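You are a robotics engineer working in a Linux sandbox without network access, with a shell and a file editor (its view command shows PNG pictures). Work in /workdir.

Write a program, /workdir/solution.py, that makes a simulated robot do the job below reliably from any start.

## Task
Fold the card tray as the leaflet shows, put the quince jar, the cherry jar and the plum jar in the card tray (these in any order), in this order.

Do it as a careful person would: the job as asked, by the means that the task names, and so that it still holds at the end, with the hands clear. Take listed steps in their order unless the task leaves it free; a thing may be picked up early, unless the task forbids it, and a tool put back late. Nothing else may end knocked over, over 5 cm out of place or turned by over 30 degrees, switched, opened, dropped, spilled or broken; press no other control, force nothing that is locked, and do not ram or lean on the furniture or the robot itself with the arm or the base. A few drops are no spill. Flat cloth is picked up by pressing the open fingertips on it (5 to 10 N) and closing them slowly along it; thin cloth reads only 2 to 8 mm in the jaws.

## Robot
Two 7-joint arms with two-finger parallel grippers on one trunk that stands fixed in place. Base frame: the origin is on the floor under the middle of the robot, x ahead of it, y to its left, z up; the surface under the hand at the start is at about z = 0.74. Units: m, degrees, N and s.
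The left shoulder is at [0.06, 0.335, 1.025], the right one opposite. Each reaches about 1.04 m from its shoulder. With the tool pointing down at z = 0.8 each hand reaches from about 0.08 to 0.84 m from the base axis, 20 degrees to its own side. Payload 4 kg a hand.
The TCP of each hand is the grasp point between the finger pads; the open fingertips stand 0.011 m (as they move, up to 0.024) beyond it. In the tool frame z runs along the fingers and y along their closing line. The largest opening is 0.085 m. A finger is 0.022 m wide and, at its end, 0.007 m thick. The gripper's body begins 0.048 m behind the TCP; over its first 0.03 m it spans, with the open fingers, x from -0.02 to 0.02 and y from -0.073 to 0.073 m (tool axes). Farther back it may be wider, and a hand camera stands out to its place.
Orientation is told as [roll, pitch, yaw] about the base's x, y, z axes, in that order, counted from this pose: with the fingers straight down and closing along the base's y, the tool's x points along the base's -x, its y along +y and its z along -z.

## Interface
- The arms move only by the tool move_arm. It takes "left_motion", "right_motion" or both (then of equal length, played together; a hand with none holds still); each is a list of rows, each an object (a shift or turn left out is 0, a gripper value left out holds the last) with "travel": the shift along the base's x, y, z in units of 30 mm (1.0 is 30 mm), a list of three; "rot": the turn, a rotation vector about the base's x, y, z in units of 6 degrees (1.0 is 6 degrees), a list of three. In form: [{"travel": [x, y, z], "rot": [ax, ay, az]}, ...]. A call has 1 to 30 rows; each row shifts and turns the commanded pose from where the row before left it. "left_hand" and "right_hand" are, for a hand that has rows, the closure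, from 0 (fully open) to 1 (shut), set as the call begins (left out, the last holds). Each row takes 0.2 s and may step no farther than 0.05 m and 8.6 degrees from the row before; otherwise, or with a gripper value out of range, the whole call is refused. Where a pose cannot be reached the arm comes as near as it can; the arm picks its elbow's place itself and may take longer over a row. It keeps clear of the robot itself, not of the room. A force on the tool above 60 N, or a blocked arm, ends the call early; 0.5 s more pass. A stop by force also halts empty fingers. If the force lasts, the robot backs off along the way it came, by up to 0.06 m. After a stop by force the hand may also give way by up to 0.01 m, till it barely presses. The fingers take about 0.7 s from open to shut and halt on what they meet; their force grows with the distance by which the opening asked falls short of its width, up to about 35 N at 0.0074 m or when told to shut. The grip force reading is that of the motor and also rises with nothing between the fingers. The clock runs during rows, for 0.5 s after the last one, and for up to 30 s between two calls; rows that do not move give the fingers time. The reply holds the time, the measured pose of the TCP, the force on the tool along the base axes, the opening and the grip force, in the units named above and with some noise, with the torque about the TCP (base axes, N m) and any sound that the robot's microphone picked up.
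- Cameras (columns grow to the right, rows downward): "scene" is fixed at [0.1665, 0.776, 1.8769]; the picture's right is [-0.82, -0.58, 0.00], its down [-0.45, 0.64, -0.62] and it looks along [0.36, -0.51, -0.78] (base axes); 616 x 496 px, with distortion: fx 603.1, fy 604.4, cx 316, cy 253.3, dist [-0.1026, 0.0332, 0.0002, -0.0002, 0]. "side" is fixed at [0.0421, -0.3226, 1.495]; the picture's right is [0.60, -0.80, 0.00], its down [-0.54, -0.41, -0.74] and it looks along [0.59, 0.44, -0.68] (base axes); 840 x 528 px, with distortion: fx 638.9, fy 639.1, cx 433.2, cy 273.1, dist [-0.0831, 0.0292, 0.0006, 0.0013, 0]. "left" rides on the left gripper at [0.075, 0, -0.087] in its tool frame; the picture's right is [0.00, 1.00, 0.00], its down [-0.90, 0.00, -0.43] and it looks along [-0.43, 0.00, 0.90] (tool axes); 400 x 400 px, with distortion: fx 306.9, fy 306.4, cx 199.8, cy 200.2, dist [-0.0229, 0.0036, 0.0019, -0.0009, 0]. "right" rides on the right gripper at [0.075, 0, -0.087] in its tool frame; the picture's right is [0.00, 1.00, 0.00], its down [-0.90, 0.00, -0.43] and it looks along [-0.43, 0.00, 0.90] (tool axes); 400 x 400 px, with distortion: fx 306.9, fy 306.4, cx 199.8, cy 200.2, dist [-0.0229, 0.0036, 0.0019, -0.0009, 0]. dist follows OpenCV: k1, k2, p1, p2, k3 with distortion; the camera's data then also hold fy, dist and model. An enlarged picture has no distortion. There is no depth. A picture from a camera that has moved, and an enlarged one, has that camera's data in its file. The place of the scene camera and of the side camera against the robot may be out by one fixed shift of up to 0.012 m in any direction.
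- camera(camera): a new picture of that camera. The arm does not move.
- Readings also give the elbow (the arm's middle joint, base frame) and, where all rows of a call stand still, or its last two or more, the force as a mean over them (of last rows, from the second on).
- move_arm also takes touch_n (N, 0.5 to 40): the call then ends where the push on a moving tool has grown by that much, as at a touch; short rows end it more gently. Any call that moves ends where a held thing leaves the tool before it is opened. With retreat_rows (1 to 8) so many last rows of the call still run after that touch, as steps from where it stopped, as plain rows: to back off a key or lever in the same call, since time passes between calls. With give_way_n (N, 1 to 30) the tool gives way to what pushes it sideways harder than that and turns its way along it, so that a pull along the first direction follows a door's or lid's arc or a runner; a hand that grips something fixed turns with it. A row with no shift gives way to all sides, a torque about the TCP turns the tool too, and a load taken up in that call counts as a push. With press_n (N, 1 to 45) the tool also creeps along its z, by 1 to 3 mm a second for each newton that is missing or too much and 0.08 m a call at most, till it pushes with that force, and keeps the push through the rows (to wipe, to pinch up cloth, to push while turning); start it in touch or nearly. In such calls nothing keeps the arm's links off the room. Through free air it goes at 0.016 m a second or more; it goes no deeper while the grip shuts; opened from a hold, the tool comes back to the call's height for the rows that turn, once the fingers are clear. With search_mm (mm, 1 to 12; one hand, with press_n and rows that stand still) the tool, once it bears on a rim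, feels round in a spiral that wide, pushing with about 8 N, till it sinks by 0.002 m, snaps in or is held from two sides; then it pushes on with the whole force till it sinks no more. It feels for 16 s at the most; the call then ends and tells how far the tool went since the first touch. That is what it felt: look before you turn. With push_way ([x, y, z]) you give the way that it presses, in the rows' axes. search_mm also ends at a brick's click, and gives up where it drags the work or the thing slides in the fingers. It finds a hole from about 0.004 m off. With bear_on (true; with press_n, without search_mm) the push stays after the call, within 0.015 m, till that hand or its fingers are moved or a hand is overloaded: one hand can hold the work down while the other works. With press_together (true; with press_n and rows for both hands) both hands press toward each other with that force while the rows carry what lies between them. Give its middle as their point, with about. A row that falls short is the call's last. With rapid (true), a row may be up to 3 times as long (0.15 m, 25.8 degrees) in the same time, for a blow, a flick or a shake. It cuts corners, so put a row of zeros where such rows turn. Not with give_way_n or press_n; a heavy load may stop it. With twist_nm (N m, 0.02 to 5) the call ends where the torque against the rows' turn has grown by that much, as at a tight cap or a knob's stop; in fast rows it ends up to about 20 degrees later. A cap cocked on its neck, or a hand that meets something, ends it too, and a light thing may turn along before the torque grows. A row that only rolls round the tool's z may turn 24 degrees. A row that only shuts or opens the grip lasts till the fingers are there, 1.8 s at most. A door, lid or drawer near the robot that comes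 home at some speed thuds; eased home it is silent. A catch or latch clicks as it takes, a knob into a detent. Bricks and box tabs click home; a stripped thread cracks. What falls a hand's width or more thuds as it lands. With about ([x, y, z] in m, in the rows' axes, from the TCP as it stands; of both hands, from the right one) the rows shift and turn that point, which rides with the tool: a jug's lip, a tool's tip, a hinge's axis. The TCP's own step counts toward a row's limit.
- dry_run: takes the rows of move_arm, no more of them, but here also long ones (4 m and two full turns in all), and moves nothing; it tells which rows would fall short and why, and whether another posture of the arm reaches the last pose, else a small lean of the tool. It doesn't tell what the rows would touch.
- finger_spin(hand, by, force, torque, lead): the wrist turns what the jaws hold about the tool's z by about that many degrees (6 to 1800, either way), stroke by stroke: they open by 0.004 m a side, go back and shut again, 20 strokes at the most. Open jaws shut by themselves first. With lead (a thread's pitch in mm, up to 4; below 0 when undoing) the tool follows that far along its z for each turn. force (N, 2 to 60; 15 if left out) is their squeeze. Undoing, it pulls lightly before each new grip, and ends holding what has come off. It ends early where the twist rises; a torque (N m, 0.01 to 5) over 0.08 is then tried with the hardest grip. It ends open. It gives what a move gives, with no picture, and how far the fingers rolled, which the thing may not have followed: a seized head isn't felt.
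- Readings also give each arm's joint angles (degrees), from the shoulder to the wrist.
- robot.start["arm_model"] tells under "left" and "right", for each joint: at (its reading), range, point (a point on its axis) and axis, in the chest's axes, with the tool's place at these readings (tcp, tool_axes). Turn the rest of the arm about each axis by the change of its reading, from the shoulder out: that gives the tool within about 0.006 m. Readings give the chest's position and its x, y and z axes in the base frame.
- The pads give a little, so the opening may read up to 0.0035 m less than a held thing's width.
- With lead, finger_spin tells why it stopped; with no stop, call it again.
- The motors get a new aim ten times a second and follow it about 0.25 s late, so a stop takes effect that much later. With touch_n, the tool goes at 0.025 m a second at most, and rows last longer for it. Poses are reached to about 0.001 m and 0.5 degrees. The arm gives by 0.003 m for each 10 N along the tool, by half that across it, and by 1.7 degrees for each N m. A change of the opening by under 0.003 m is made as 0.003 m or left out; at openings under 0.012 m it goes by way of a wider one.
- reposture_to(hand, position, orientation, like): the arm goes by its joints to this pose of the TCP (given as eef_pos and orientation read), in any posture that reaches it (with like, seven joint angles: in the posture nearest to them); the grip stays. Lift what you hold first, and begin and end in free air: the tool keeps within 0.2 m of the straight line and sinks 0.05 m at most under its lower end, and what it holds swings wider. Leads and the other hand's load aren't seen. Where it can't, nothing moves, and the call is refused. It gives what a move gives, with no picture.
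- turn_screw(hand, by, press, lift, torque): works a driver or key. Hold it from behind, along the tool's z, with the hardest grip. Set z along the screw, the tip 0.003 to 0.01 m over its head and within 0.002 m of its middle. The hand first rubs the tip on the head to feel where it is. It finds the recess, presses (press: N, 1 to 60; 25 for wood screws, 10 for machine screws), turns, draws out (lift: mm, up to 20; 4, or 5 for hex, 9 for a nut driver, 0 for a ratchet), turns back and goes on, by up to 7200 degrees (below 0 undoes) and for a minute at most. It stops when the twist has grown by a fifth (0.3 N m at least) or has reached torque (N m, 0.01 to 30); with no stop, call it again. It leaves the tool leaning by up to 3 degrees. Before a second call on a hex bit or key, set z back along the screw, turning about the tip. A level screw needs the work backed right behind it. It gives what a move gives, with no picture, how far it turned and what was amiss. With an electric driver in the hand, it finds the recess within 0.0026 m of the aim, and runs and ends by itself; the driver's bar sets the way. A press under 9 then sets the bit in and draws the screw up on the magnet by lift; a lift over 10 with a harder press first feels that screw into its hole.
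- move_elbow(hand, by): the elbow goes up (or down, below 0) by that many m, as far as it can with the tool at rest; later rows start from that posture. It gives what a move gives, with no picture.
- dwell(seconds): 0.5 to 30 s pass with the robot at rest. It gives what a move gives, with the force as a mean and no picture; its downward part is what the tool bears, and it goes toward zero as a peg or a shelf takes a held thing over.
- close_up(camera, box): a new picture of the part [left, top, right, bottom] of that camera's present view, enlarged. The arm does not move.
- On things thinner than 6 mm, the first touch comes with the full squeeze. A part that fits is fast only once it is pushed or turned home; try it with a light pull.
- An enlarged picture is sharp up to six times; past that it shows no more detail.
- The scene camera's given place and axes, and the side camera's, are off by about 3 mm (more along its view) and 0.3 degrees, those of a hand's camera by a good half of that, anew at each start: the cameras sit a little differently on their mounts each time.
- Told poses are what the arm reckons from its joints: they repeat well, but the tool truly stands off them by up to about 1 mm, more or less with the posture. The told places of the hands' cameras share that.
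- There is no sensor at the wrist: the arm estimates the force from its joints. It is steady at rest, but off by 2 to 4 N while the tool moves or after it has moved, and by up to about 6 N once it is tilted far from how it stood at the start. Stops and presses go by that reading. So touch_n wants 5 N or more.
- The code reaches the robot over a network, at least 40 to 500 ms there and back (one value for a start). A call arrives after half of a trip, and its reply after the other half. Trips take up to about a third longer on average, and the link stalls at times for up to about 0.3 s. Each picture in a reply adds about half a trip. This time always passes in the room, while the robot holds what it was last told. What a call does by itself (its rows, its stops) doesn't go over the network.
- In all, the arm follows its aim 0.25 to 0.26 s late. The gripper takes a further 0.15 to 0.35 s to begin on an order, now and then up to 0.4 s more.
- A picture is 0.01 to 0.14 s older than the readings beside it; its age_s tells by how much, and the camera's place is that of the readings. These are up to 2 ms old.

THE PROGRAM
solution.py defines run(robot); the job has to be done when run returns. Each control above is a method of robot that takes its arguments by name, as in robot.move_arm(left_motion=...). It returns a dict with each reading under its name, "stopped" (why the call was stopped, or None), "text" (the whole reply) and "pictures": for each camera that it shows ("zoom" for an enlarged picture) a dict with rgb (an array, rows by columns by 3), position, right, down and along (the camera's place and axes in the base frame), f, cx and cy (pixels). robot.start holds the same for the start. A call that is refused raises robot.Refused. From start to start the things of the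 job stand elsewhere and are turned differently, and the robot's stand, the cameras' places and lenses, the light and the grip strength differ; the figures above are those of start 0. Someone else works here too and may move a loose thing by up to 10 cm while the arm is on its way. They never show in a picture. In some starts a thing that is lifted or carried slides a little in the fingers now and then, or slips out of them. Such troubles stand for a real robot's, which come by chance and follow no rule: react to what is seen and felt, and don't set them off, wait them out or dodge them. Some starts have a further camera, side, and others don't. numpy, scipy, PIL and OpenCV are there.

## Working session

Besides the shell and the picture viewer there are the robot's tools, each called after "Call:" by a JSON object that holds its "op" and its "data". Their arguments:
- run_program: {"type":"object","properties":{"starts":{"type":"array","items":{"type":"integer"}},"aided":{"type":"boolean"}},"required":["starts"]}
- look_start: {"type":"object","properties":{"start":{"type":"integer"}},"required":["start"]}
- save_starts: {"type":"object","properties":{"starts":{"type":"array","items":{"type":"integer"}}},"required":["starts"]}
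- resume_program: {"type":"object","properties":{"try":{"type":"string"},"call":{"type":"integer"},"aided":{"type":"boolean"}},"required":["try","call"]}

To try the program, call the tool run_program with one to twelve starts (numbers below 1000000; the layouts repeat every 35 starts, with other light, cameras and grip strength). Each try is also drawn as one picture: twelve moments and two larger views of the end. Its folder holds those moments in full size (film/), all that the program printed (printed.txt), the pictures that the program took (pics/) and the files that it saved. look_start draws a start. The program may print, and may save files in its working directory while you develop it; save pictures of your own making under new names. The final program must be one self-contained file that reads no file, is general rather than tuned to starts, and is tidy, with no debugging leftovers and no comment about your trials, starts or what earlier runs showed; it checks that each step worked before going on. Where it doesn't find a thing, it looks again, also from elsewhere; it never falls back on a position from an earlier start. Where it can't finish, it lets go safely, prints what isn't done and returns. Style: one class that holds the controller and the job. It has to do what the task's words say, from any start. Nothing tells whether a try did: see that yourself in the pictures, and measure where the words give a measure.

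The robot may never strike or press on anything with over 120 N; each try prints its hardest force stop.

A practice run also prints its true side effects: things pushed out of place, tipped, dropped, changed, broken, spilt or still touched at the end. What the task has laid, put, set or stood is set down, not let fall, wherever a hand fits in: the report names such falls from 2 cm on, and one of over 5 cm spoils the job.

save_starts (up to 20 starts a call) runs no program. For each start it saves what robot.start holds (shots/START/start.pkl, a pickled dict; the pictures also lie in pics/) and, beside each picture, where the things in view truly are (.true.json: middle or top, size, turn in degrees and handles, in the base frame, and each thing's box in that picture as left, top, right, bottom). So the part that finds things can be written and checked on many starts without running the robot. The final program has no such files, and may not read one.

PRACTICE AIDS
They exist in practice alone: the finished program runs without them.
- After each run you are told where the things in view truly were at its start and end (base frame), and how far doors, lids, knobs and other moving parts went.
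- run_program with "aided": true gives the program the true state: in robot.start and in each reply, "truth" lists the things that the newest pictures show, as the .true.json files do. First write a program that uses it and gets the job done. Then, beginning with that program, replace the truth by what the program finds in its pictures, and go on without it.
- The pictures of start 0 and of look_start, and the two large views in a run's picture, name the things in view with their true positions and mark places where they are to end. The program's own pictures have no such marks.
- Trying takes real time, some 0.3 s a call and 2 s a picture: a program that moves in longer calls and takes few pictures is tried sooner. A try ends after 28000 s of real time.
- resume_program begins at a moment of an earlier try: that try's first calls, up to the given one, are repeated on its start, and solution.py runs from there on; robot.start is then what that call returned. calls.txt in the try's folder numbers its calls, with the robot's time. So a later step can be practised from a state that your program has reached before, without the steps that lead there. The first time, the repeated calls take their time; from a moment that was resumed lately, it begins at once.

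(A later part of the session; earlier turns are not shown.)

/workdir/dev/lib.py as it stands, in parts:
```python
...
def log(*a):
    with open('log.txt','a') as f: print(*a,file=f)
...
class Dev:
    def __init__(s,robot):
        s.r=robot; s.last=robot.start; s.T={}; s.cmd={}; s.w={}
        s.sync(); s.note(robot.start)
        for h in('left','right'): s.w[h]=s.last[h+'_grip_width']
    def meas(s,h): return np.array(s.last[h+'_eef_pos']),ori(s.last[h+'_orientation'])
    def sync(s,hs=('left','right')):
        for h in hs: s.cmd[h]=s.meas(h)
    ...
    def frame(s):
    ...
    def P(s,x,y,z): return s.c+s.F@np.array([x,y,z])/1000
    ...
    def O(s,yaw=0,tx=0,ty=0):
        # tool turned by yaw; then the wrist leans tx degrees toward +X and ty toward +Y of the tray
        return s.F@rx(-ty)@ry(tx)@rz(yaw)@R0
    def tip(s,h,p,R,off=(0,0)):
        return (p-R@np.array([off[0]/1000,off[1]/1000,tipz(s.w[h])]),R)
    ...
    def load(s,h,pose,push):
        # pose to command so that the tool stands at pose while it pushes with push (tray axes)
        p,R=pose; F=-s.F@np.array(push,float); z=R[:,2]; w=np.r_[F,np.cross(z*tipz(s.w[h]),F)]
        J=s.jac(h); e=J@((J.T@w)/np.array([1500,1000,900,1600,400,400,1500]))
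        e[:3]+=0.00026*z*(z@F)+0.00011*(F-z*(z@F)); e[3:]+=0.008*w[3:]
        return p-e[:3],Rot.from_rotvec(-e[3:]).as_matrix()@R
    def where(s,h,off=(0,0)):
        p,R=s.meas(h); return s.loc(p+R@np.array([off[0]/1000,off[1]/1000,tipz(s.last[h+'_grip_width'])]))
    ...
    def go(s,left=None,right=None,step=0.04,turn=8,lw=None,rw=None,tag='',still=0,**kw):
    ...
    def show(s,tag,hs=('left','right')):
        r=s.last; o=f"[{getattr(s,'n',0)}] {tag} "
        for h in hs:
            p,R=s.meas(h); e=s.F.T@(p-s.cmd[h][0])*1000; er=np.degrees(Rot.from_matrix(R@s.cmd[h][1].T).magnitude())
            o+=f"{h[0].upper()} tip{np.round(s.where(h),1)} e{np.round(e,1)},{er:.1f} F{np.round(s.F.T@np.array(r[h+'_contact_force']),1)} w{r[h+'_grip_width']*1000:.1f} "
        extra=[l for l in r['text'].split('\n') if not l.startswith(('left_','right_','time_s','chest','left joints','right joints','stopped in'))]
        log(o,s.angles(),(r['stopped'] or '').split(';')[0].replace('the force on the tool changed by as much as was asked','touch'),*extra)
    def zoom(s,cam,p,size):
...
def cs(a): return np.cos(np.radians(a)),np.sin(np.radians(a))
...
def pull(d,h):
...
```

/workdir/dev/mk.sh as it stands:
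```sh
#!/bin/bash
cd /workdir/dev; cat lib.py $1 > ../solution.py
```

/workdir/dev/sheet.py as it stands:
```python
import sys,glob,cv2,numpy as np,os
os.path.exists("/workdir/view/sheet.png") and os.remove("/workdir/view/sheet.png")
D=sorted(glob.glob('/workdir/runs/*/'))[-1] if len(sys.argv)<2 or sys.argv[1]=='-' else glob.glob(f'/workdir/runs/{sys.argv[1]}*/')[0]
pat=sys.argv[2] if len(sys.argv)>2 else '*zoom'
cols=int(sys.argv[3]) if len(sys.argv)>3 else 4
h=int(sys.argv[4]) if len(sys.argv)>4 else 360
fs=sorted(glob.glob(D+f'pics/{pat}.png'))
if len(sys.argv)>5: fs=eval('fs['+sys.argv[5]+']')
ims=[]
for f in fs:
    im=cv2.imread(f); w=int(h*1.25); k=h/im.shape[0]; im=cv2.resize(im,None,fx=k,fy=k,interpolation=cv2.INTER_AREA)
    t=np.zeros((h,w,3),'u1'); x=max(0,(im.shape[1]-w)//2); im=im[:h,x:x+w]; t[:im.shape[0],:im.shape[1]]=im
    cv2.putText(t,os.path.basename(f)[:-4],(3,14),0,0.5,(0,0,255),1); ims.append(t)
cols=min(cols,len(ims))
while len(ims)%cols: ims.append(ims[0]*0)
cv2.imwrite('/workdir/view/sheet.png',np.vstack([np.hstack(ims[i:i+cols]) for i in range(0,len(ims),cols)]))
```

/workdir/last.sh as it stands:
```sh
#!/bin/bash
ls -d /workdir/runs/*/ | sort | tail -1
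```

```bash
cd /workdir && sed -E 's/ +/ /g; s/\[ /[/g' runs/031_start20/log.txt | tail -42 | cut -c1-260; python3 dev/sheet.py - '*zoom' 3 400
```

```text
[63] ear up L tip[-36.4 150.1 109.8] e[0.3 0.1 -0.2],0.2 F[-0.1 0.5 1.5] w0.0 FW=74.2 BW=74.9 LFE=73.5 LBE=74.0 RFE=74.5 RBE=73.5 |[0 0 1] a-0 t0 
[64] L tip[0.9 260.8 130.2] e[0.9 1. 0.2],0.4 F[0.4 0.4 0.8] w0.0 FW=74.2 BW=74.9 LFE=73.5 LBE=74.0 RFE=74.5 RBE=73.5 |[0 0 1] a-0 t0 
[65] flap over L tip[34.6 271.4 9.5] e[0.6 -0.6 -0.5],0.2 F[0. -0.7 1.8] w0.0 FW=74.2 BW=74.9 LFE=73.5 LBE=74.0 RFE=74.5 RBE=73.5 |[0 0 1] a-0 t0 
[66] table L tip[34.3 269. -1. ] e[0.9 0.9 0.6],0.2 F[-0.3 1.7 3.9] w0.0 FW=74.2 BW=74.9 LFE=73.5 LBE=74.0 RFE=74.5 RBE=73.5 |[0 0 1] a-0 t0 
[67] preload L tip[34.4 262.4 -0.9] e[0.1 7.9 0.6],0.7 F[-1.2 11.7 3.8] w0.0 FW=74.2 BW=74.9 LFE=73.5 LBE=74.0 RFE=74.5 RBE=73.5 |[0 0 1] a-0 t0 
[68] curl L tip[34.6 227.5 56.5] e[1.8 3.1 3.8],0.5 F[1.2 7.6 7.8] w0.0 FW=74.2 BW=74.9 LFE=73.5 LBE=74.0 RFE=74.5 RBE=73.5 LWT=9.3 LIW=52.4 |[0 -1 1] a-0 t0 
[69] off L tip[35.3 270.9 44.6] e[1.1 -0.1 0.3],0.3 F[-1.1 0. 1.5] w0.0 FW=74.2 BW=74.9 LFE=73.5 LBE=74.0 RFE=74.5 RBE=73.5 LIW=24.8 |[0 -1 1] a-0 t0 
[70] again L tip[0.8 305. 40.2] e[0.8 -0. 0.1],0.3 F[-0.2 1.7 0. ] w46.0 FW=74.2 BW=74.9 LFE=73.5 LBE=74.0 RFE=74.5 RBE=73.5 LIW=24.8 |[0 -1 1] a-0 t0 
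[71] again L tip[0.3 295.7 3.8] e[0.4 -0.3 -0.2],0.3 F[0.5 1.1 1.6] w46.0 FW=74.2 BW=74.9 LFE=73.5 LBE=74.0 RFE=74.5 RBE=73.5 LIW=24.8 |[0 -1 1] a-0 t0 
[72] curl L tip[0.6 237. 45.5] e[0.6 0. 1.1],0.2 F[0.6 4.1 2.7] w46.0 FW=74.2 BW=74.9 LFE=73.5 LBE=74.0 RFE=74.5 RBE=73.5 LWT=11.7 LIW=70.2 |[0 -1 1] a-0 t0 
[73] up L tip[0.4 110.9 81.7] e[0.4 -0.1 0.8],0.2 F[0.3 2.4 2.7] w46.0 FW=71.4 BW=72.1 LFE=89.5 LBE=89.4 RFE=74.5 RBE=73.5 LOW=89.4 LWT=10.4 LIW=66.8 |[0 -1 1] a-0 t0 
[74] over L tip[1. 106.7 69.8] e[1. -0.3 0.8],0.2 F[1.1 1.1 4.1] w46.0 FW=71.4 BW=72.1 LFE=93.0 LBE=92.9 RFE=74.5 RBE=73.5 LOW=91.2 LWT=11.8 LIW=80.9 |[0 -1 1] a-0 t0 
[75] unload R tip[-0.6 -34.2 3.8] e[-0.6 0.8 0.3],0.1 F[0.2 0.8 1.1] w0.0 FW=71.4 BW=72.1 LFE=92.9 LBE=92.8 RFE=74.5 RBE=73.5 LOW=91.2 LWT=11.8 LIW=81.5 |[0 -1 1] a-0 t0 
[76] hold off R tip[-1.3 -35. 118.2] e[-1.3 -0. -1.8],0.2 F[1.9 -0.5 0.5] w0.0 FW=71.4 BW=72.1 LFE=92.8 LBE=92.8 RFE=74.5 RBE=73.5 LOW=91.2 LWT=11.4 LIW=82.0 |[0 -1 1] a-0 t0 
[77] pull over R tip[-1.4 -124.2 109.9] e[-1.4 0.8 -0.1],0.3 F[0.7 -1. 0.4] w85.2 FW=71.4 BW=72.1 LFE=92.7 LBE=92.7 RFE=74.5 RBE=73.5 LOW=91.1 LWT=10.7 LIW=82.8 |[0 -1 1] a-0 t0 
[78] pull over R tip[-0.2 -123.9 74.8] e[-0.2 1.2 -0.2],0.1 F[1.3 -0.2 0.5] w85.2 FW=71.4? BW=72.1 LFE=92.7 LBE=92.7 RFE=74.5 RBE=73.5 LOW=91.1 LWT=10.5 LIW=82.9 |[0 -1 1] a-0 t0 
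[79] pull press R tip[-0.5 -124.9 66.2] e[0.3 1.2 4.6],0.3 F[1.7 -1.2 8.2] w85.9 FW=71.4? BW=72.4 LFE=92.6 LBE=92.5 RFE=74.3 RBE=73.3 LOW=91.1 LWT=10.4 LIW=83.0 |[0 -1 1] a-0 t0 
[80] pull R tip[-1. -125.6 61. ] e[0.1 0.9 3.3],0.4 F[1.4 -2.1 7.6] w68.4 FW=71.4? BW=84.1 LFE=90.0 LBE=90.0 RFE=73.4 RBE=72.5 LOW=90.4 LWT=10.4 LIW=83.8 |[0 -1 1] a-0 t0 
[81] pull R tip[-1. -125.4 58.6] e[0.1 1.1 2.2],0.3 F[1.2 -0.6 6.5] w58.8 FW=71.4? BW=88.8 LFE=90.0 LBE=90.0 RFE=73.7 RBE=72.8 LOW=90.4 LWT=10.4 LIW=83.8 |[0 -1 1] a-0 t0 
[82] pull R tip[-1.1 -125.6 57. ] e[-0. 0.8 2.1],0.5 F[0.8 -2. 6.5] w49.6 FW=71.4? BW=90.4 LFE=90.0 LBE=90.0 RFE=73.2 RBE=72.4 LOW=90.4 LWT=10.3 LIW=83.9 |[0 -1 1] a-0 t0 
[84] both L tip[0.9 106.8 69.4] e[0.9 -0.2 0.4],0.3 F[0. 1.2 3.6] w46.0 R tip[-1.1 -125.6 57. ] e[-0. 0.8 2.1],0.5 F[0.8 -2. 6.5] w49.6 FW=71.4? BW=90.4 LFE=90.0 LBE=90.0 RFE=73.2 RBE=72.4 LOW=90.4 LWT=10.3 LIW=83.9 |[0 -1 1] a-0 t0 
[85] down 60 L tip[0.9 104.2 59.9] e[0.9 -0.8 -0.1],0.3 F[-0.1 1.8 2.9] w46.0 FW=71.4? BW=90.4 LFE=90.0 LBE=90.0 RFE=73.2 RBE=72.4 LOW=90.4 LWT=10.7 LIW=96.0 |[0 -1 1] a-0 t0 
[86] down 50 L tip[0.6 102.3 50.4] e[0.7 -0.6 0.4],0.3 F[-0.1 1.2 3.6] w46.0 FW=71.4? BW=90.3 LFE=89.9 LBE=89.9 RFE=73.3 RBE=72.4 LOW=90.4 LWT=10.6 LIW=106.6 |[0 -1 1] a-0 t0 
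[87] down 40 L tip[0.9 101.7 39.8] e[1. -0.3 -0.2],0.3 F[0.6 1.4 3.2] w46.0 FW=71.4? BW=90.2 LFE=89.8 LBE=89.8 RFE=73.3 RBE=72.5 LOW=90.2 LWT=10.0 LIW=116.8 |[0 -1 1] a-0 t0 
[88] down 30 L tip[0.9 101.3 29.8] e[1. -0.7 -0.2],0.3 F[0.8 0.9 1.6] w46.0 FW=91.6 BW=90.2 LFE=89.6 LBE=89.6 RFE=73.3 RBE=72.5 LOW=89.9 LWT=9.6 LIW=124.8 |[0 -1 1] a-0 t0 
[90] close 38 L tip[0.8 105.6 28.3] e[0.8 -0.3 0.2],0.3 F[1.2 0.3 2. ] w38.4 FW=91.6? BW=90.1 LFE=89.6 LBE=89.5 RFE=73.4 RBE=72.5 LOW=88.6 LWT=9.2 LIW=132.4 |[0 -1 1] a-0 t0 
 grip 0.7
[91] close 30 L tip[0.6 109.7 27.9] e[0.6 -0.3 0. ],0.2 F[0.7 -0.8 0.5] w28.8 FW=91.6? BW=90.0 LFE=89.8 LBE=89.8 RFE=73.3 RBE=72.4 LOW=90.3 LWT=8.8 LIW=140.6 |[0 0 1] a-0 t0 
 grip 1.6
[92] close 24 L tip[0.3 112.5 27.8] e[0.4 -0.6 -0.3],0.1 F[0.3 -3. 0.6] w25.2 FW=91.6? BW=90.1 LFE=90.0 LBE=90.0 RFE=72.8 RBE=71.7 LOW=90.4 LWT=14.5 LIW=139.0 |[0 1 2] a-0 t0 
 grip 5.6
[93] close 18 L tip[0.4 115.8 27.6] e[0.5 -0.2 -0.4],0.1 F[1. -1.9 0.3] w20.4 FW=91.6? BW=90.1 LFE=90.1 LBE=90.1 RFE=71.1 RBE=70.2 LOW=90.5 LWT=26.0 LIW=134.3 |[0 2 1] a-0 t0 
 grip 8.7
[94] close 14 L tip[0.5 117.8 27.8] e[0.5 -0.3 -0.3],0.2 F[1.4 -0.7 0.5] w17.3 FW=91.6? BW=90.1 LFE=90.1 LBE=90.1 RFE=70.7 RBE=69.7 LOW=90.5 LWT=34.4 LIW=131.2 |[0 2 1] a-0 t0 
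 grip 12.7
[95] close 11 L tip[0.3 119.2 27.7] e[0.3 -0.4 -0.3],0.3 F[1.4 -1.9 0.3] w14.4 FW=91.6? BW=90.1 LFE=90.1 LBE=90.2 RFE=70.6 RBE=69.6 LOW=90.5 LWT=41.9 LIW=128.2 |[0 2 1] a-0 t0 
 grip 11.4
[96] close 8 L tip[0.6 121.6 28. ] e[0.6 0.6 -0.1],0.1 F[0.9 2.9 0.5] w10.8 FW=91.6? BW=90.1 LFE=90.1 LBE=90.1 RFE=69.3 RBE=68.5 LOW=90.5 LWT=52.2 LIW=124.2 |[1 3 2] a-0 t0 
 grip 10.7
[98] open L tip[0.6 116.2 28.8] e[0.6 -1.9 0.7],0.1 F[0.1 0.2 1.7] w24.4 FW=91.6? BW=90.2 LFE=89.6 LBE=89.6 RFE=70.7 RBE=69.6 LOW=89.5 LWT=38.5 LIW=121.1 |[0 1 1] a-0 t0 
[99] up L tip[0.2 117.7 100.4] e[0.2 -0.3 0.3],0.1 F[-0.2 2.5 -1.5] w24.4 FW=88.7 BW=90.2? LFE=88.8 LBE=88.8 RFE=69.5 RBE=70.0 LOW=79.8 LWT=27.2 LIW=95.1 ROW=9.7 |[0 6 22] a1 t10 
[100] both L tip[0.2 117.7 100.4] e[0.2 -0.3 0.3],0.1 F[-0.2 2.5 -1.5] w24.4 R tip[-1. -126.4 56.2] e[0.1 0.2 1.5],0.5 F[1.6 -1.9 4.8] w48.4 FW=88.7 BW=90.2? LFE=88.8 LBE=88.8 RFE=69.5 RBE=70.0 LOW=79.8 LWT=27.2 LIW=95.1 ROW=9.7 |[0 6 22] a1 t10 
```

View /workdir/view/sheet.png

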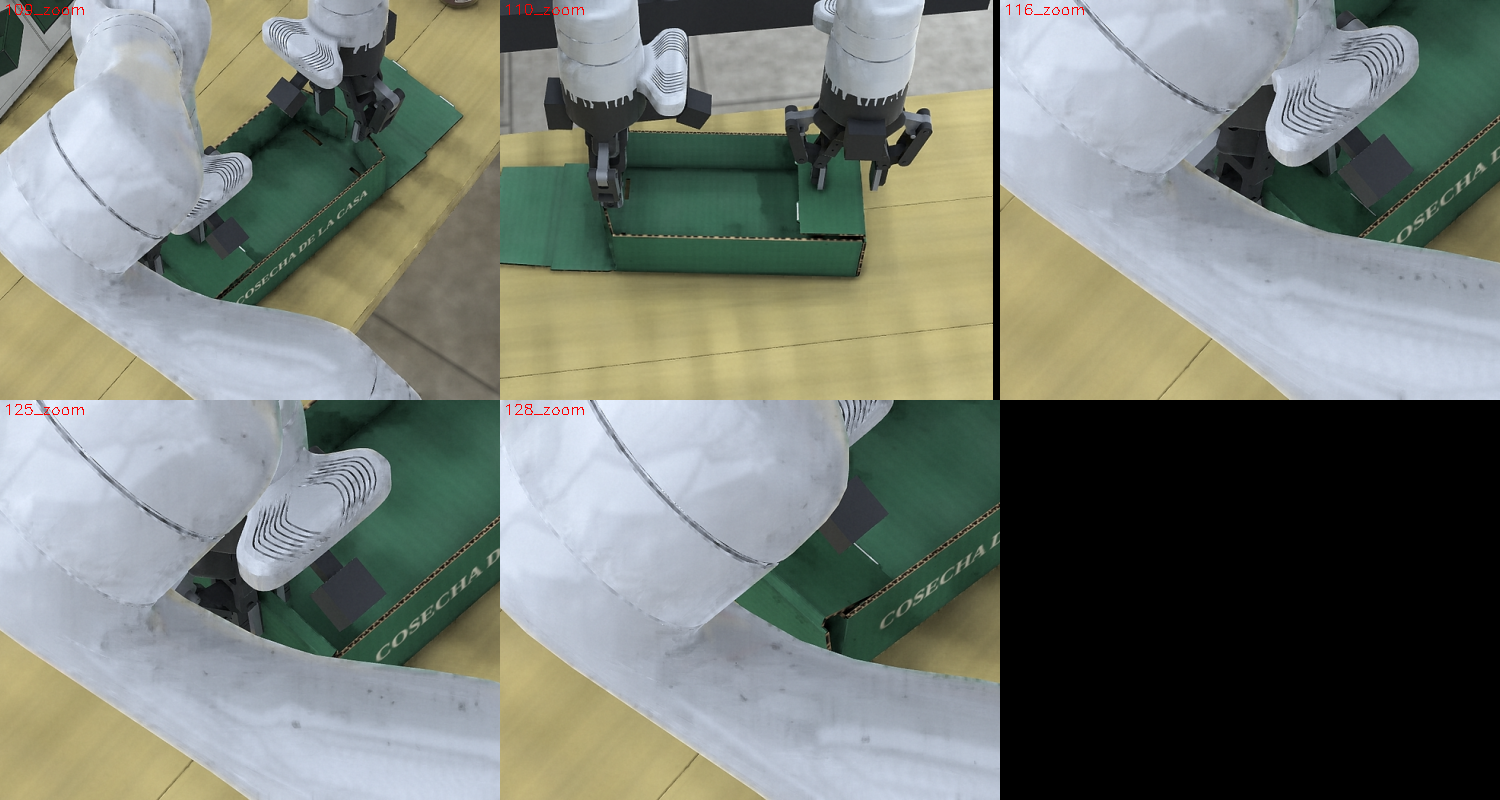

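```bash
cd /workdir && tail -22 runs/031_start20/calls.txt | cut -c1-150; cat > dev/e23.py <<'EOF'
def run(robot):
    d=Dev(robot); d.frame(); log(d.c,d.a)
    h='left'; sy=1; R=d.O(); log(d.where(h))
    def Q(u,z,w):
        d.w[h]=w/1000; return d.tip(h,d.P(0,sy*(u-w/2),z),R)
    u0=d.where(h)[1]+4
    d.go(left=Q(u0,28,8),lw=0,step=0.003,still=4,tag=f'shut'); log('   grip',d.last['left_gripper_force'])
    for z in (26,24,22,20,18,15,12):
        d.go(left=Q(u0,z,8),step=0.002,still=1,tag=f'down {z}'); log('   grip',d.last['left_gripper_force'])
    d.zoom('scene',d.P(0,120,40),0.22)
    d.go(left=Q(u0+10,15,30),lw=0.030,still=3,tag='open')
    d.go(left=Q(u0+10,100,30),step=0.02,tag='up')
    d.zoom('scene',d.P(0,120,40),0.22)
    d.show('both')
EOF
dev/mk.sh e23.py
```

```text
79 207.7 s move_arm
80 208.9 s move_arm
81 210.2 s move_arm
82 216.3 s move_arm
83 216.4 s close_up
84 216.7 s close_up
85 217.8 s move_arm
86 219.1 s move_arm
87 220.3 s move_arm
88 221.4 s move_arm
89 221.5 s close_up
90 223.1 s move_arm
91 224.5 s move_arm
92 226.0 s move_arm
93 227.9 s move_arm
94 229.7 s move_arm
95 231.4 s move_arm
96 234.0 s move_arm
97 234.1 s close_up
98 235.7 s move_arm
99 237.1 s move_arm
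100 237.3 s close_up
```

Call:
{"op": "resume_program", "data": {"try": "031_start20", "call": 96, "aided": true}}

```text
start 20: the program ran to its end; ended at 248 s after 13 calls; force stops 0; side effects: harvest right front ear is still touched; harvest right back ear is still touched; picture: runs/032_start20/film.png
truly, at the start (base frame, m): card tray middle [0.498, 0.08, 0.741], turned -98.0 degrees; quince jar middle [0.54, 0.473, 0.776], turned -148.0 degrees; card tray inside top [0.502, 0.08, 0.743], turned -98.0 degrees; cherry jar middle [0.515, -0.421, 0.776], turned -160.0 degrees; plum jar middle [0.5, -0.311, 0.776], turned -101.0 degrees; card tray front wall middle [0.401, 0.095, 0.741], turned to 0.0 degrees (shut 90.0, open 0.0); card tray left front ear middle [0.424, 0.243, 0.741], turned to 0.0 degrees (shut 90.0, open 0.0); card tray left outer wall middle [0.52, 0.234, 0.741], turned to 0.0 degrees (shut 90.0, open 0.0); card tray right inner wall middle [0.465, -0.141, 0.741], turned to 0.0 degrees (shut 90.0, open 0.0); card tray left wall top middle [0.525, 0.268, 0.741], turned to 0.0 degrees (shut 90.0, open 0.0); card tray right wall top middle [0.47, -0.108, 0.741], turned to 0.0 degrees (shut 90.0, open 0.0); card tray back wall middle [0.595, 0.066, 0.741], turned to 0.0 degrees (shut 90.0, open 0.0); card tray left inner wall middle [0.53, 0.302, 0.741], turned to 0.0 degrees (shut 90.0, open 0.0); card tray left back ear middle [0.615, 0.215, 0.741], turned to 0.0 degrees (shut 90.0, open 0.0); card tray right outer wall middle [0.475, -0.073, 0.741], turned to 0.0 degrees (shut 90.0, open 0.0); card tray right front ear middle [0.38, -0.054, 0.741], turned to 0.0 degrees (shut 90.0, open 0.0)
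truly, at the end (base frame, m): card tray middle [0.499, 0.088, 0.749], turned -99.0 degrees; quince jar middle [0.54, 0.473, 0.776], turned -148.0 degrees; card tray inside top [0.503, 0.087, 0.751], turned -99.0 degrees; cherry jar middle [0.515, -0.421, 0.776], turned -160.0 degrees; plum jar middle [0.5, -0.311, 0.776], turned -101.0 degrees; card tray left inner wall middle [0.518, 0.215, 0.822], turned to 80.0 degrees (shut 90.0, open 0.0); card tray right front ear middle [0.439, -0.039, 0.771], turned to 64.8 degrees (shut 90.0, open 0.0); card tray right back ear middle [0.517, -0.05, 0.771], turned to 65.6 degrees (shut 90.0, open 0.0); card tray left wall top middle [0.523, 0.245, 0.813], turned to 33.2 degrees (shut 90.0, open 0.0); card tray right outer wall middle [0.475, -0.065, 0.741], turned to 3.7 degrees (shut 90.0, open 0.0); card tray left front ear middle [0.48, 0.212, 0.787], turned to 86.9 degrees (shut 90.0, open 0.0); card tray left back ear middle [0.553, 0.2, 0.788], turned to 86.9 degrees (shut 90.0, open 0.0); card tray left outer wall middle [0.52, 0.227, 0.783], turned to 51.6 degrees (shut 90.0, open 0.0); card tray right wall top middle [0.47, -0.099, 0.741], turned to 0.0 degrees (shut 90.0, open 0.0); card tray right inner wall middle [0.465, -0.133, 0.742], turned to 0.0 degrees (shut 90.0, open 0.0); card tray front wall middle [0.432, 0.096, 0.781], turned to 89.6 degrees (shut 90.0, open 0.0)
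truly, parts that move: card tray front wall turns from 90 (shut) to 0 (open) degrees: 0 at the start, 0 to 134.6 on the way, 89.6 at the end; card tray left front ear turns from 90 (shut) to 0 (open) degrees: 0 at the start, -0.8 to 129.4 on the way, 86.9 at the end; card tray left outer wall turns from 90 (shut) to 0 (open) degrees: 0 at the start, 0 to 91.2 on the way, 51.6 at the end; card tray right inner wall turns from 90 (shut) to 0 (open) degrees: 0 at the start, 0 to 0 on the way, 0 at the end; card tray left wall top turns from 90 (shut) to 0 (open) degrees: 0 at the start, -0.3 to 59.5 on the way, 33.2 at the end; card tray right wall top turns from 90 (shut) to 0 (open) degrees: 0 at the start, 0 to 0 on the way, 0 at the end; card tray back wall turns from 90 (shut) to 0 (open) degrees: 0 at the start, 0 to 135.4 on the way, 90.3 at the end; card tray left inner wall turns from 90 (shut) to 0 (open) degrees: 0 at the start, 0 to 140.6 on the way, 80 at the end
```

```bash
cd /workdir && sed -E 's/ +/ /g; s/\[ /[/g' runs/032_start20/log.txt | tail -42 | cut -c1-260; python3 dev/sheet.py - '*zoom' 3 500
```

```text
[0.498 0.084 0.74 ] -9.0
[-0.4416 118.5326 27.962 ]
[1] shut L tip[-0.1 119.2 28. ] e[-0.1 0.4 0. ],0.6 F[0.9 4.2 0.7] w9.2 BW=90.2 LFE=90.0 LBE=90.0 RFE=69.3 RBE=68.5 LOW=90.5 LWT=56.6 LIW=122.7 |[0 -1 2] a0 t0 
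 grip 28.8
[2] down 26 L tip[-0.1 118.9 27.5] e[-0.1 0.1 1.5],0.5 F[-0.1 4.7 4.3] w9.2 BW=90.2 LFE=89.9 LBE=90.0 RFE=69.4 RBE=68.6 LOW=90.5 LWT=57.5 LIW=121.9 |[0 -1 1] a0 t0 
 grip 29.0
[3] down 24 L tip[-0.1 118.9 27.5] e[-0.1 0.1 3.5],0.5 F[0.6 5.1 6.1] w9.2 BW=90.2 LFE=89.9 LBE=90.0 RFE=69.4 RBE=68.6 LOW=90.5 LWT=57.8 LIW=121.6 |[0 -1 1] a0 t0 
 grip 28.8
[4] down 22 L tip[-0. 118.9 27.5] e[-0.1 0.1 5.5],0.5 F[-0.3 5.2 10.3] w9.2 BW=90.2 LFE=89.9 LBE=90.0 RFE=69.4 RBE=68.6 LOW=90.5 LWT=58.1 LIW=121.4 |[0 -1 1] a0 t0 
 grip 28.8
[5] down 20 L tip[-0. 118.9 27.5] e[-0.1 0.1 7.5],0.6 F[-1.5 5.6 14.1] w9.2 BW=90.2 LFE=89.9 LBE=90.0 RFE=69.4 RBE=68.6 LOW=90.4 LWT=58.3 LIW=121.2 |[0 -1 1] a0 t0 
 grip 28.5
[6] down 18 L tip[-0. 118.9 27.4] e[-0.1 0.1 9.4],0.6 F[-2.6 5.9 18.1] w9.2 BW=90.2 LFE=90.0 LBE=90.0 RFE=69.4 RBE=68.6 LOW=90.4 LWT=58.6 LIW=120.9 |[0 -1 1] a0 t0 
 grip 28.3
[7] down 15 L tip[-0. 118.9 27.4] e[-0.1 0.1 12.4],0.6 F[-4.3 6.6 24.3] w9.2 BW=90.2 LFE=90.0 LBE=90.0 RFE=69.4 RBE=68.6 LOW=90.4 LWT=58.9 LIW=120.6 |[0 -1 1] a0 t0 
 grip 28.4
[8] down 12 L tip[0. 118.9 27.3] e[-0.1 0.1 15.3],0.6 F[-6.1 7. 30.2] w9.2 BW=90.3 LFE=90.0 LBE=90.0 RFE=69.3 RBE=68.6 LOW=90.4 LWT=59.4 LIW=120.1 |[0 -1 1] a0 t0 
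 grip 29.0
[11] open L tip[-1. 116.3 15.2] e[-0.9 -1.2 0.1],0.3 F[0.4 -0.1 0.4] w30.4 FW=91.4 BW=90.3? LFE=89.6 LBE=89.6 RFE=69.3 RBE=68.7 LOW=89.6 LWT=46.5 LIW=117.9 |[0 -1 2] a0 t0 
[12] up L tip[-1.1 116.7 101. ] e[-1.1 -0.9 1. ],0.1 F[-0.7 1.6 -0.4] w30.0 FW=89.6 BW=90.3? LFE=86.9 LBE=86.9 RFE=64.9 RBE=65.6 LOW=51.7 LWT=33.2 LIW=80.0 ROW=3.7 |[0 4 9] a0 t4 
[13] both L tip[-1.1 116.7 101. ] e[-1.1 -0.9 1. ],0.1 F[-0.7 1.6 -0.4] w30.0 R tip[-0.5 -127.8 57. ] e[0.3 0. -0.7],0.1 F[0.4 -1. 6. ] w48.4 FW=89.6 BW=90.3? LFE=86.9 LBE=86.9 RFE=64.8 RBE=65.6 LOW=51.6 LWT=33.2 LIW=80.0 ROW=3.7 |[0 4 9] a0 t4 
```

View /workdir/view/sheet.png

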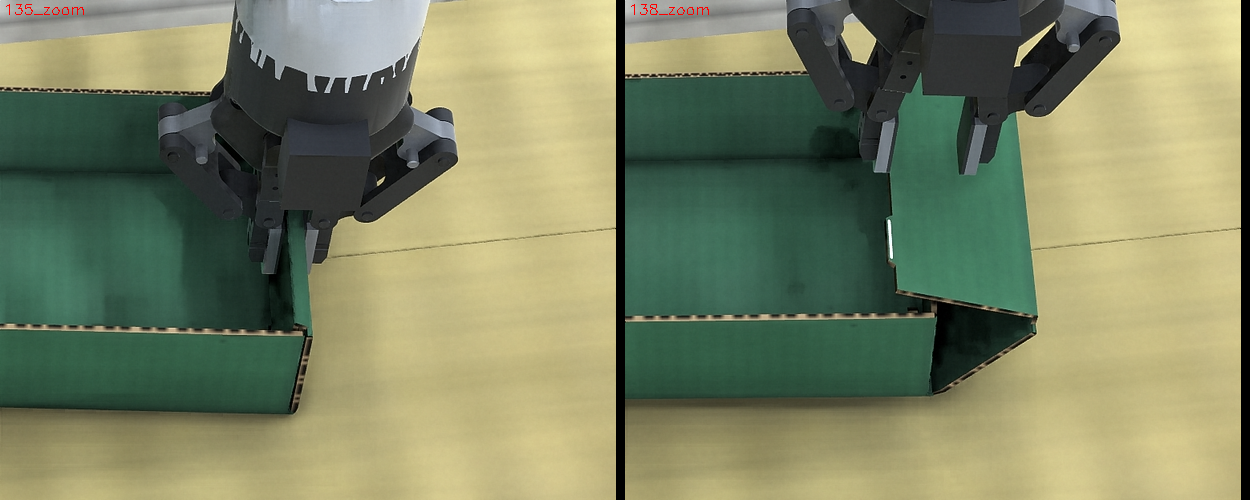

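```bash
cd /workdir && cat > dev/e23.py <<'EOF'
def run(robot):
    d=Dev(robot); d.frame(); log(d.c,d.a)
    h='left'; sy=1; R=d.O(); log(d.where(h))
    def Q(u,z,w,x=0):
        d.w[h]=w/1000; return d.tip(h,d.P(x,sy*(u-w/2),z),R)
    u0=d.where(h)[1]+4
    for z in (24,20,16,12,8,4,0):
        d.go(left=Q(u0,z,8),step=0.002,still=1,tag=f'down {z}'); log('   grip',d.last['left_gripper_force'])
    d.go(left=Q(u0,d.where(h)[2],8),tag='rest')
    d.w['right']=0.085
    d.go(right=d.tip('right',d.P(0,-125,66),d.O(-90)),rw=0.085,still=4,tag='let go')
    d.go(right=d.tip('right',d.P(0,-125,130),d.O(-90)),tag='up')
    d.w['right']=0
    Rb=d.O(0,20,-40)
    y=u0-8
    d.go(right=[d.tip('right',d.P(55,0,110),Rb),d.tip('right',d.P(55,y,85),Rb)],rw=0,step=0.02,tag='over')
    d.zoom('scene',d.P(0,120,80),0.3)
    for f in (0,10,20,30,40):
        d.go(right=d.load('right',d.tip('right',d.P(55,y,70),Rb),(0,0,-f)),step=0.003,still=1,tag=f'press {f}')
    d.zoom('scene',d.P(0,120,80),0.3)
    d.go(right=[d.tip('right',d.P(55,y,90),Rb),d.tip('right',d.P(55,0,110),Rb)],step=0.02,tag='off')
    d.go(left=Q(u0+10,15,30),lw=0.030,still=3,tag='open')
    d.go(left=Q(u0+10,100,30),step=0.02,tag='up')
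    d.zoom('scene',d.P(0,120,40),0.22)
    d.show('both')
EOF
dev/mk.sh e23.py
```

```text
(no output)
```

Call:
{"op": "resume_program", "data": {"try": "031_start20", "call": 96, "aided": true}}

```text
start 20: the program ran to its end; ended at 267 s after 23 calls; force stops 0; side effects: harvest back is still touched; harvest left side is still touched; harvest left inner is still touched; picture: runs/033_start20/film.png
truly, at the start (base frame, m): card tray middle [0.498, 0.08, 0.741], turned -98.0 degrees; quince jar middle [0.54, 0.473, 0.776], turned -148.0 degrees; card tray inside top [0.502, 0.08, 0.743], turned -98.0 degrees; cherry jar middle [0.515, -0.421, 0.776], turned -160.0 degrees; plum jar middle [0.5, -0.311, 0.776], turned -101.0 degrees; card tray front wall middle [0.401, 0.095, 0.741], turned to 0.0 degrees (shut 90.0, open 0.0); card tray left front ear middle [0.424, 0.243, 0.741], turned to 0.0 degrees (shut 90.0, open 0.0); card tray left outer wall middle [0.52, 0.234, 0.741], turned to 0.0 degrees (shut 90.0, open 0.0); card tray right inner wall middle [0.465, -0.141, 0.741], turned to 0.0 degrees (shut 90.0, open 0.0); card tray left wall top middle [0.525, 0.268, 0.741], turned to 0.0 degrees (shut 90.0, open 0.0); card tray right wall top middle [0.47, -0.108, 0.741], turned to 0.0 degrees (shut 90.0, open 0.0); card tray back wall middle [0.595, 0.066, 0.741], turned to 0.0 degrees (shut 90.0, open 0.0); card tray left inner wall middle [0.53, 0.302, 0.741], turned to 0.0 degrees (shut 90.0, open 0.0); card tray left back ear middle [0.615, 0.215, 0.741], turned to 0.0 degrees (shut 90.0, open 0.0); card tray right outer wall middle [0.475, -0.073, 0.741], turned to 0.0 degrees (shut 90.0, open 0.0); card tray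 right front ear middle [0.38, -0.054, 0.741], turned to 0.0 degrees (shut 90.0, open 0.0)
truly, at the end (base frame, m): card tray middle [0.496, 0.097, 0.801], turned -99.0 degrees; quince jar middle [0.54, 0.473, 0.776], turned -148.0 degrees; card tray inside top [0.5, 0.096, 0.802], turned -99.0 degrees; cherry jar middle [0.515, -0.421, 0.776], turned -160.0 degrees; plum jar middle [0.5, -0.311, 0.776], turned -101.0 degrees; card tray left inner wall middle [0.514, 0.19, 0.865], turned to 111.7 degrees (shut 90.0, open 0.0); card tray left outer wall middle [0.517, 0.208, 0.861], turned to 88.8 degrees (shut 90.0, open 0.0); card tray left wall top middle [0.518, 0.198, 0.894], turned to 44.8 degrees (shut 90.0, open 0.0); card tray left back ear middle [0.556, 0.198, 0.859], turned to 89.4 degrees (shut 90.0, open 0.0); card tray left front ear middle [0.477, 0.21, 0.865], turned to 89.4 degrees (shut 90.0, open 0.0); card tray back wall middle [0.566, 0.079, 0.827], turned to 84.0 degrees (shut 90.0, open 0.0); card tray right back ear middle [0.518, -0.043, 0.8], turned to 69.3 degrees (shut 90.0, open 0.0); card tray front wall middle [0.428, 0.099, 0.837], turned to 84.0 degrees (shut 90.0, open 0.0); card tray right front ear middle [0.436, -0.029, 0.806], turned to 71.7 degrees (shut 90.0, open 0.0); card tray right outer wall middle [0.472, -0.052, 0.766], turned to 1.6 degrees (shut 90.0, open 0.0); card tray right wall top middle [0.466, -0.086, 0.758], turned to 0.4 degrees (shut 90.0, open 0.0)
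truly, parts that move: card tray front wall turns from 90 (shut) to 0 (open) degrees: 0 at the start, 0 to 91.4 on the way, 84 at the end; card tray left front ear turns from 90 (shut) to 0 (open) degrees: 0 at the start, 0 to 90.1 on the way, 89.4 at the end; card tray left outer wall turns from 90 (shut) to 0 (open) degrees: 0 at the start, 0 to 90.5 on the way, 88.8 at the end; card tray right inner wall turns from 90 (shut) to 0 (open) degrees: 0 at the start, 0 to 0.2 on the way, 0.2 at the end; card tray left wall top turns from 90 (shut) to 0 (open) degrees: 0 at the start, 0 to 61.9 on the way, 44.8 at the end; card tray right wall top turns from 90 (shut) to 0 (open) degrees: 0 at the start, 0 to 0.4 on the way, 0.4 at the end; card tray back wall turns from 90 (shut) to 0 (open) degrees: 0 at the start, 0 to 90.2 on the way, 84 at the end; card tray left inner wall turns from 90 (shut) to 0 (open) degrees: 0 at the start, 0 to 124.2 on the way, 111.7 at the end
```

```bash
cd /workdir && sed -E 's/ +/ /g; s/\[ /[/g' $(./last.sh)/log.txt | tail -42 | cut -c1-300; python3 dev/sheet.py - '*zoom' 3 450
```

```text
[0.498 0.084 0.74 ] -9.0
[-0.4416 118.5326 27.962 ]
[1] down 24 L tip[-0.4 118.9 27.6] e[-0.4 0.2 3.5],0.4 F[-1.2 3.3 8.2] w10.3 FW=91.4 BW=90.2 LFE=90.1 RFE=69.3 RBE=68.5 LOW=90.5 LWT=54.5 LIW=122.9 |[0 0 1] a0 t0 
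 grip 9.7
[2] down 20 L tip[-0.1 119.2 26.2] e[-0.1 0.4 6.1],0.6 F[-2. 5. 11.6] w10.0 FW=91.4 BW=90.2 LFE=90.0 RFE=69.3 RBE=68.5 LOW=90.4 LWT=56.7 LIW=121.6 |[0 0 1] a0 t0 
 grip 8.1
[3] down 16 L tip[0.7 119.4 19.8] e[0.8 0.7 3.8],0.4 F[-0.1 4.7 8.6] w9.6 FW=91.4 BW=90.2 LFE=90.0 RFE=69.2 RBE=68.4 LOW=90.4 LWT=59.2 LIW=120.0 |[0 0 1] a0 t0 
 grip 5.5
[4] down 12 L tip[1.2 119.2 16.4] e[1.1 0.6 4.4],0.4 F[1.1 4.8 8.4] w9.6 FW=91.4 BW=90.2 LFE=90.0 RFE=69.2 RBE=68.4 LOW=90.4 LWT=59.4 LIW=119.9 |[0 0 1] a0 t0 
 grip 5.1
[5] down 8 L tip[1.1 119.4 12.7] e[0.9 0.8 4.7],0.4 F[0.7 5.3 9. ] w9.6 FW=91.4 BW=90.2 LFE=90.0 RFE=69.2 RBE=68.4 LOW=90.4 LWT=59.8 LIW=119.7 |[0 -1 1] a0 t0 
 grip 5.5
[6] down 4 L tip[1.2 119.5 8.8] e[1. 0.9 4.8],0.4 F[-0. 5.2 9.1] w9.6 FW=91.4 BW=90.2 LFE=90.0 RFE=69.2 RBE=68.4 LOW=90.4 LWT=60.0 LIW=119.6 |[0 -1 1] a0 t0 
 grip 5.2
[7] down 0 L tip[1.1 119.3 4.7] e[1. 0.7 4.7],0.4 F[-0.2 5.1 9.1] w9.6 FW=91.4 BW=90.2 LFE=90.0 RFE=69.2 RBE=68.4 LOW=90.4 LWT=60.0 LIW=119.5 |[0 -1 1] a0 t0 
 grip 5.4
[8] rest L tip[-0.3 118.8 4.6] e[-0.4 0.3 -0.1],0.1 F[0.5 4.5 1.6] w9.6 FW=91.4 BW=90.2 LFE=90.0 RFE=69.6 RBE=68.4 LOW=90.4 LWT=60.1 LIW=119.5 |[-1 -1 2] a1 t0 
[9] let go R tip[-0.9 -126.5 62.9] e[-0.8 -1.5 -3.1],0.4 F[1.7 0.7 1.7] w85.2 FW=91.4 BW=90.2 LFE=90.0 RFE=71.7 RBE=69.3 LOW=90.4 LWT=60.1 LIW=119.4 |[-2 -3 2] a0 t0 
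[10] up R tip[-0.4 -125.5 125.9] e[-0.4 -0.5 -4.1],0.4 F[1.2 -1.5 0.8] w85.2 FW=91.4 BW=90.2 LFE=90.0 RFE=71.7 RBE=69.3 LOW=90.4 LWT=60.2 LIW=119.4 |[-3 -2 1] a0 t0 
[11] over R tip[54.4 114.5 80.4] e[-0.7 0. -4.5],0.4 F[1. -1.1 0.4] w0.0 FW=91.3 BW=90.2 LFE=90.0 RFE=71.7 RBE=69.3 LOW=90.4 LWT=60.2 LIW=119.3 |[-4 -3 2] a0 t0 
[14] press 0 R tip[54.7 114.7 69.5] e[-0.4 0.2 -0.5],0.1 F[0.6 -1.6 8.1] w0.0 FW=91.3 BW=90.2 LFE=90.0 LBE=90.0 RFE=71.7 RBE=69.3 LOW=90.4 LWT=60.4 LIW=119.2 |[-4 -3 2] a0 t0 
[15] press 10 R tip[54.7 114.5 69.2] e[0.5 1.8 7.6],1.0 F[-0.1 -0.5 17.5] w0.0 FW=91.3 BW=90.2 LFE=90.0 LBE=90.0 RFE=71.7 RBE=69.3 LOW=90.4 LWT=60.7 LIW=118.9 |[-3 -2 2] a0 t0 
[16] press 20 R tip[56.2 113.4 68.2] e[2.6 2.7 15.3],1.1 F[0.1 0.8 25.8] w0.0 FW=91.3 BW=90.0 LFE=89.9 LBE=89.9 RFE=71.7 RBE=69.3 LOW=90.3 LWT=61.9 LIW=117.8 |[-3 -2 2] a0 t0 
[17] press 30 R tip[56.4 113.4 68.1] e[3.6 4.6 23.6],1.7 F[-1.1 0.1 35.7] w0.0 FW=91.2 BW=89.9 LFE=89.9 LBE=89.9 RFE=71.7 RBE=69.3 LOW=90.3 LWT=61.8 LIW=117.8 |[-3 -2 2] a0 t0 
[18] press 40 R tip[56.8 113.3 68. ] e[4.6 6.5 32. ],2.3 F[-0.1 1.3 43.9] w0.0 FW=91.2 BW=89.8 LFE=89.9 LBE=89.9 RFE=71.7 RBE=69.3 LOW=90.3 LWT=61.8 LIW=117.9 |[-3 -2 2] a0 t1 
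[20] off R tip[53.8 -0.9 106.1] e[-1.2 -0.8 -3.8],0.5 F[1. 0.6 1.6] w0.0 FW=91.2 BW=89.8 LFE=90.0 LBE=89.9? RFE=71.7 RBE=69.3 LOW=90.4 LWT=61.1 LIW=118.6 |[-4 -3 1] a0 t0 
[21] open L tip[-0.3 116. 14.7] e[-0.3 -1.4 -0.3],0.4 F[-1.4 1.2 -1.1] w30.4 FW=84.1 BW=84.1 LFE=89.4 LBE=89.9? RFE=71.7 RBE=69.3 LOW=89.0 LWT=46.0 LIW=112.2 ROW=1.1 |[-3 7 4] a0 t1 
[22] up L tip[-0.2 115.4 100.5] e[-0.2 -2. 0.5],0.4 F[-0.6 0.6 0.2] w30.4 FW=84.0 BW=84.0 LFE=89.4 LBE=89.9? RFE=71.7 RBE=69.3 LOW=88.8 LWT=44.8 LIW=111.8 ROW=1.6 |[-4 13 62] a0 t14 
[23] both L tip[-0.2 115.4 100.5] e[-0.2 -2. 0.5],0.4 F[-0.6 0.6 0.2] w30.4 R tip[54. -0.8 105.6] e[-0.9 -0.7 -4.3],0.6 F[0.7 0.4 2.3] w0.0 FW=84.0 BW=84.0 LFE=89.4 LBE=89.4 RFE=71.7 RBE=69.3 LOW=88.8 LWT=44.8 LIW=111.8 ROW=1.6 |[-4 13 61] a0 t14 
```

View /workdir/view/sheet.png

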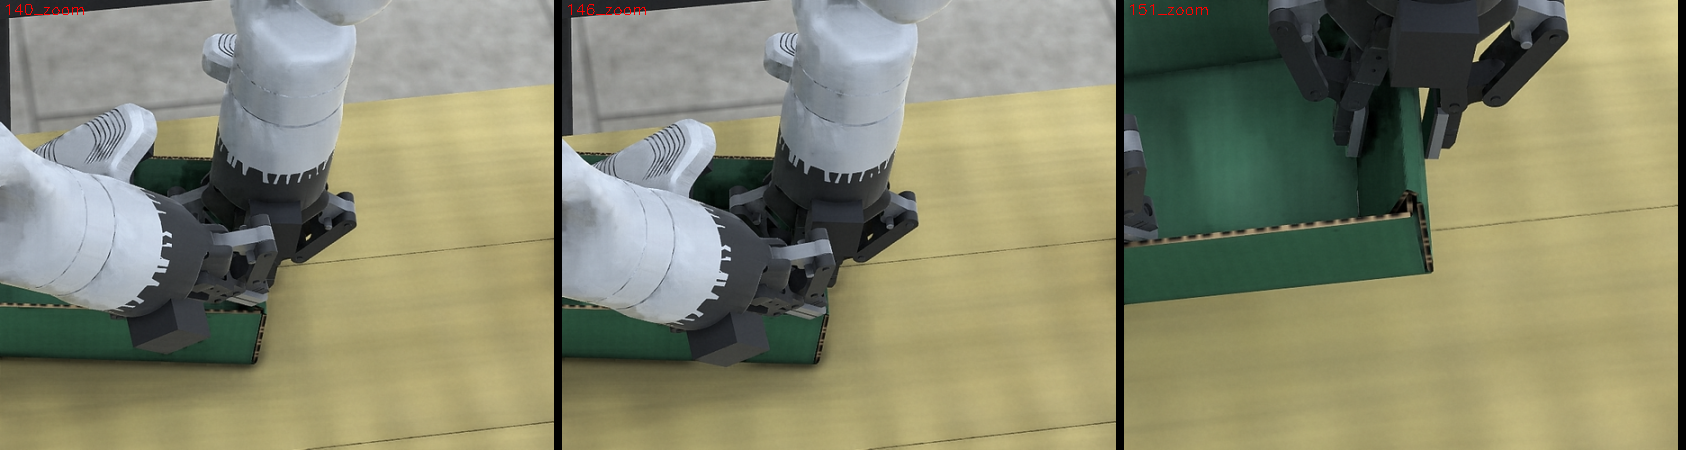

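```bash
cd /workdir && cat > dev/res.py <<'EOF'
import sys,glob,pickle,re
D=glob.glob(f'/workdir/runs/{sys.argv[1]}*/')[0]; n=int(sys.argv[2])
k=sum(1 for l in open(D+'calls.txt') if 'move_arm' in l and int(l.split()[0])<=n)
f=open(D+'raw.pkl','rb'); recs=[]
while True:
    try: recs.append(pickle.load(f))
    except EOFError: break
tot=sum(1 for l in open(D+'calls.txt') if 'move_arm' in l)
tag,hs,cmd,r=recs[k-1-(tot-len(recs))]
print('RESUME=',{h:(p.tolist(),R.tolist()) for h,(p,R) in cmd.items()},' #',tag)
EOF
cat > dev/mk.sh <<'EOF'
#!/bin/bash
cd /workdir/dev; (echo "RESUME=None"; [ -n "$2" ] && python3 res.py $2 $3; cat lib.py $1) > ../solution.py; sed -n 2p ../solution.py | grep -o '#.*'
EOF
python3 - <<'EOF'
s=open('/workdir/dev/lib.py').read()
s=s.replace("""        for h in('left','right'): s.w[h]=s.last[h+'_grip_width']
""","""        for h in('left','right'): s.w[h]=s.last[h+'_grip_width']
        if RESUME: s.cmd={h:(np.array(p),np.array(R)) for h,(p,R) in RESUME.items()}
""")
open('/workdir/dev/lib.py','w').write(s)
EOF
cat > dev/e24.py <<'EOF'
def run(robot):
    d=Dev(robot); d.frame(); log(d.c,d.a); h='left'; sy=1; R=d.O(); d.w[h]=0; d.w['right']=0
    E=lambda e,z: d.tip(h,d.P(0,sy*(e+7),z),R)
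    d.go(left=[E(268,40)],tag='again'); d.go(left=[E(262,4)],step=0.008,tag='again')
    def A(p):
        c,s=cs(p); return E(190+66*c,1.4+66*s-np.interp(p,[15,80],[14,22]))
    d.go(left=[A(p) for p in np.linspace(15,80,10)],step=0.01,tag='curl')
    def up(a):
        c,s=cs(a); r=np.interp(a,[27,40,70],[90,80,62]); return E(123.3+r*c,1.4+r*s)
    d.go(left=[up(a) for a in np.linspace(30,60,6)],step=0.012,tag='up')
    d.go(left=[up(a) for a in np.linspace(60,88,6)],step=0.012,tag='up')
    d.go(right=[d.tip('right',d.P(0,-35,6),d.O(0,0,-8))],step=0.008); d.go(right=[d.tip('right',d.P(0,-35,120),d.O(0,0,-8))])
    pull(d,'right')
    d.zoom('scene',d.P(0,120,60),0.25)
    d.go(left=[E(124,73),E(120,74),E(113,73)],step=0.004,tag='climb')
    for a in (10,25,40,55,70,85,90):
        c,s=cs(a); F=np.interp(a,[10,90],[12,18])
        d.go(left=d.load(h,E(113-6.8*s,65.8+6.8*c),(0,-sy*0.5*F*c,-F)),step=0.003,tag=f'top {a}')
    d.go(left=d.load(h,E(106,65.8),(0,0,-25)),step=0.003,still=15,tag='top')
    d.zoom('scene',d.P(0,120,60),0.25)
    d.go(left=d.load(h,E(106,65.8),(0,0,-4)),step=0.003,tag='ease')
    d.go(left=E(106,70),step=0.003,tag='ease')
    d.go(left=E(106,100),step=0.005,tag='off')
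    d.zoom('scene',d.P(0,120,60),0.25)
EOF
dev/mk.sh e24.py 031 69
```

```text
# off
```

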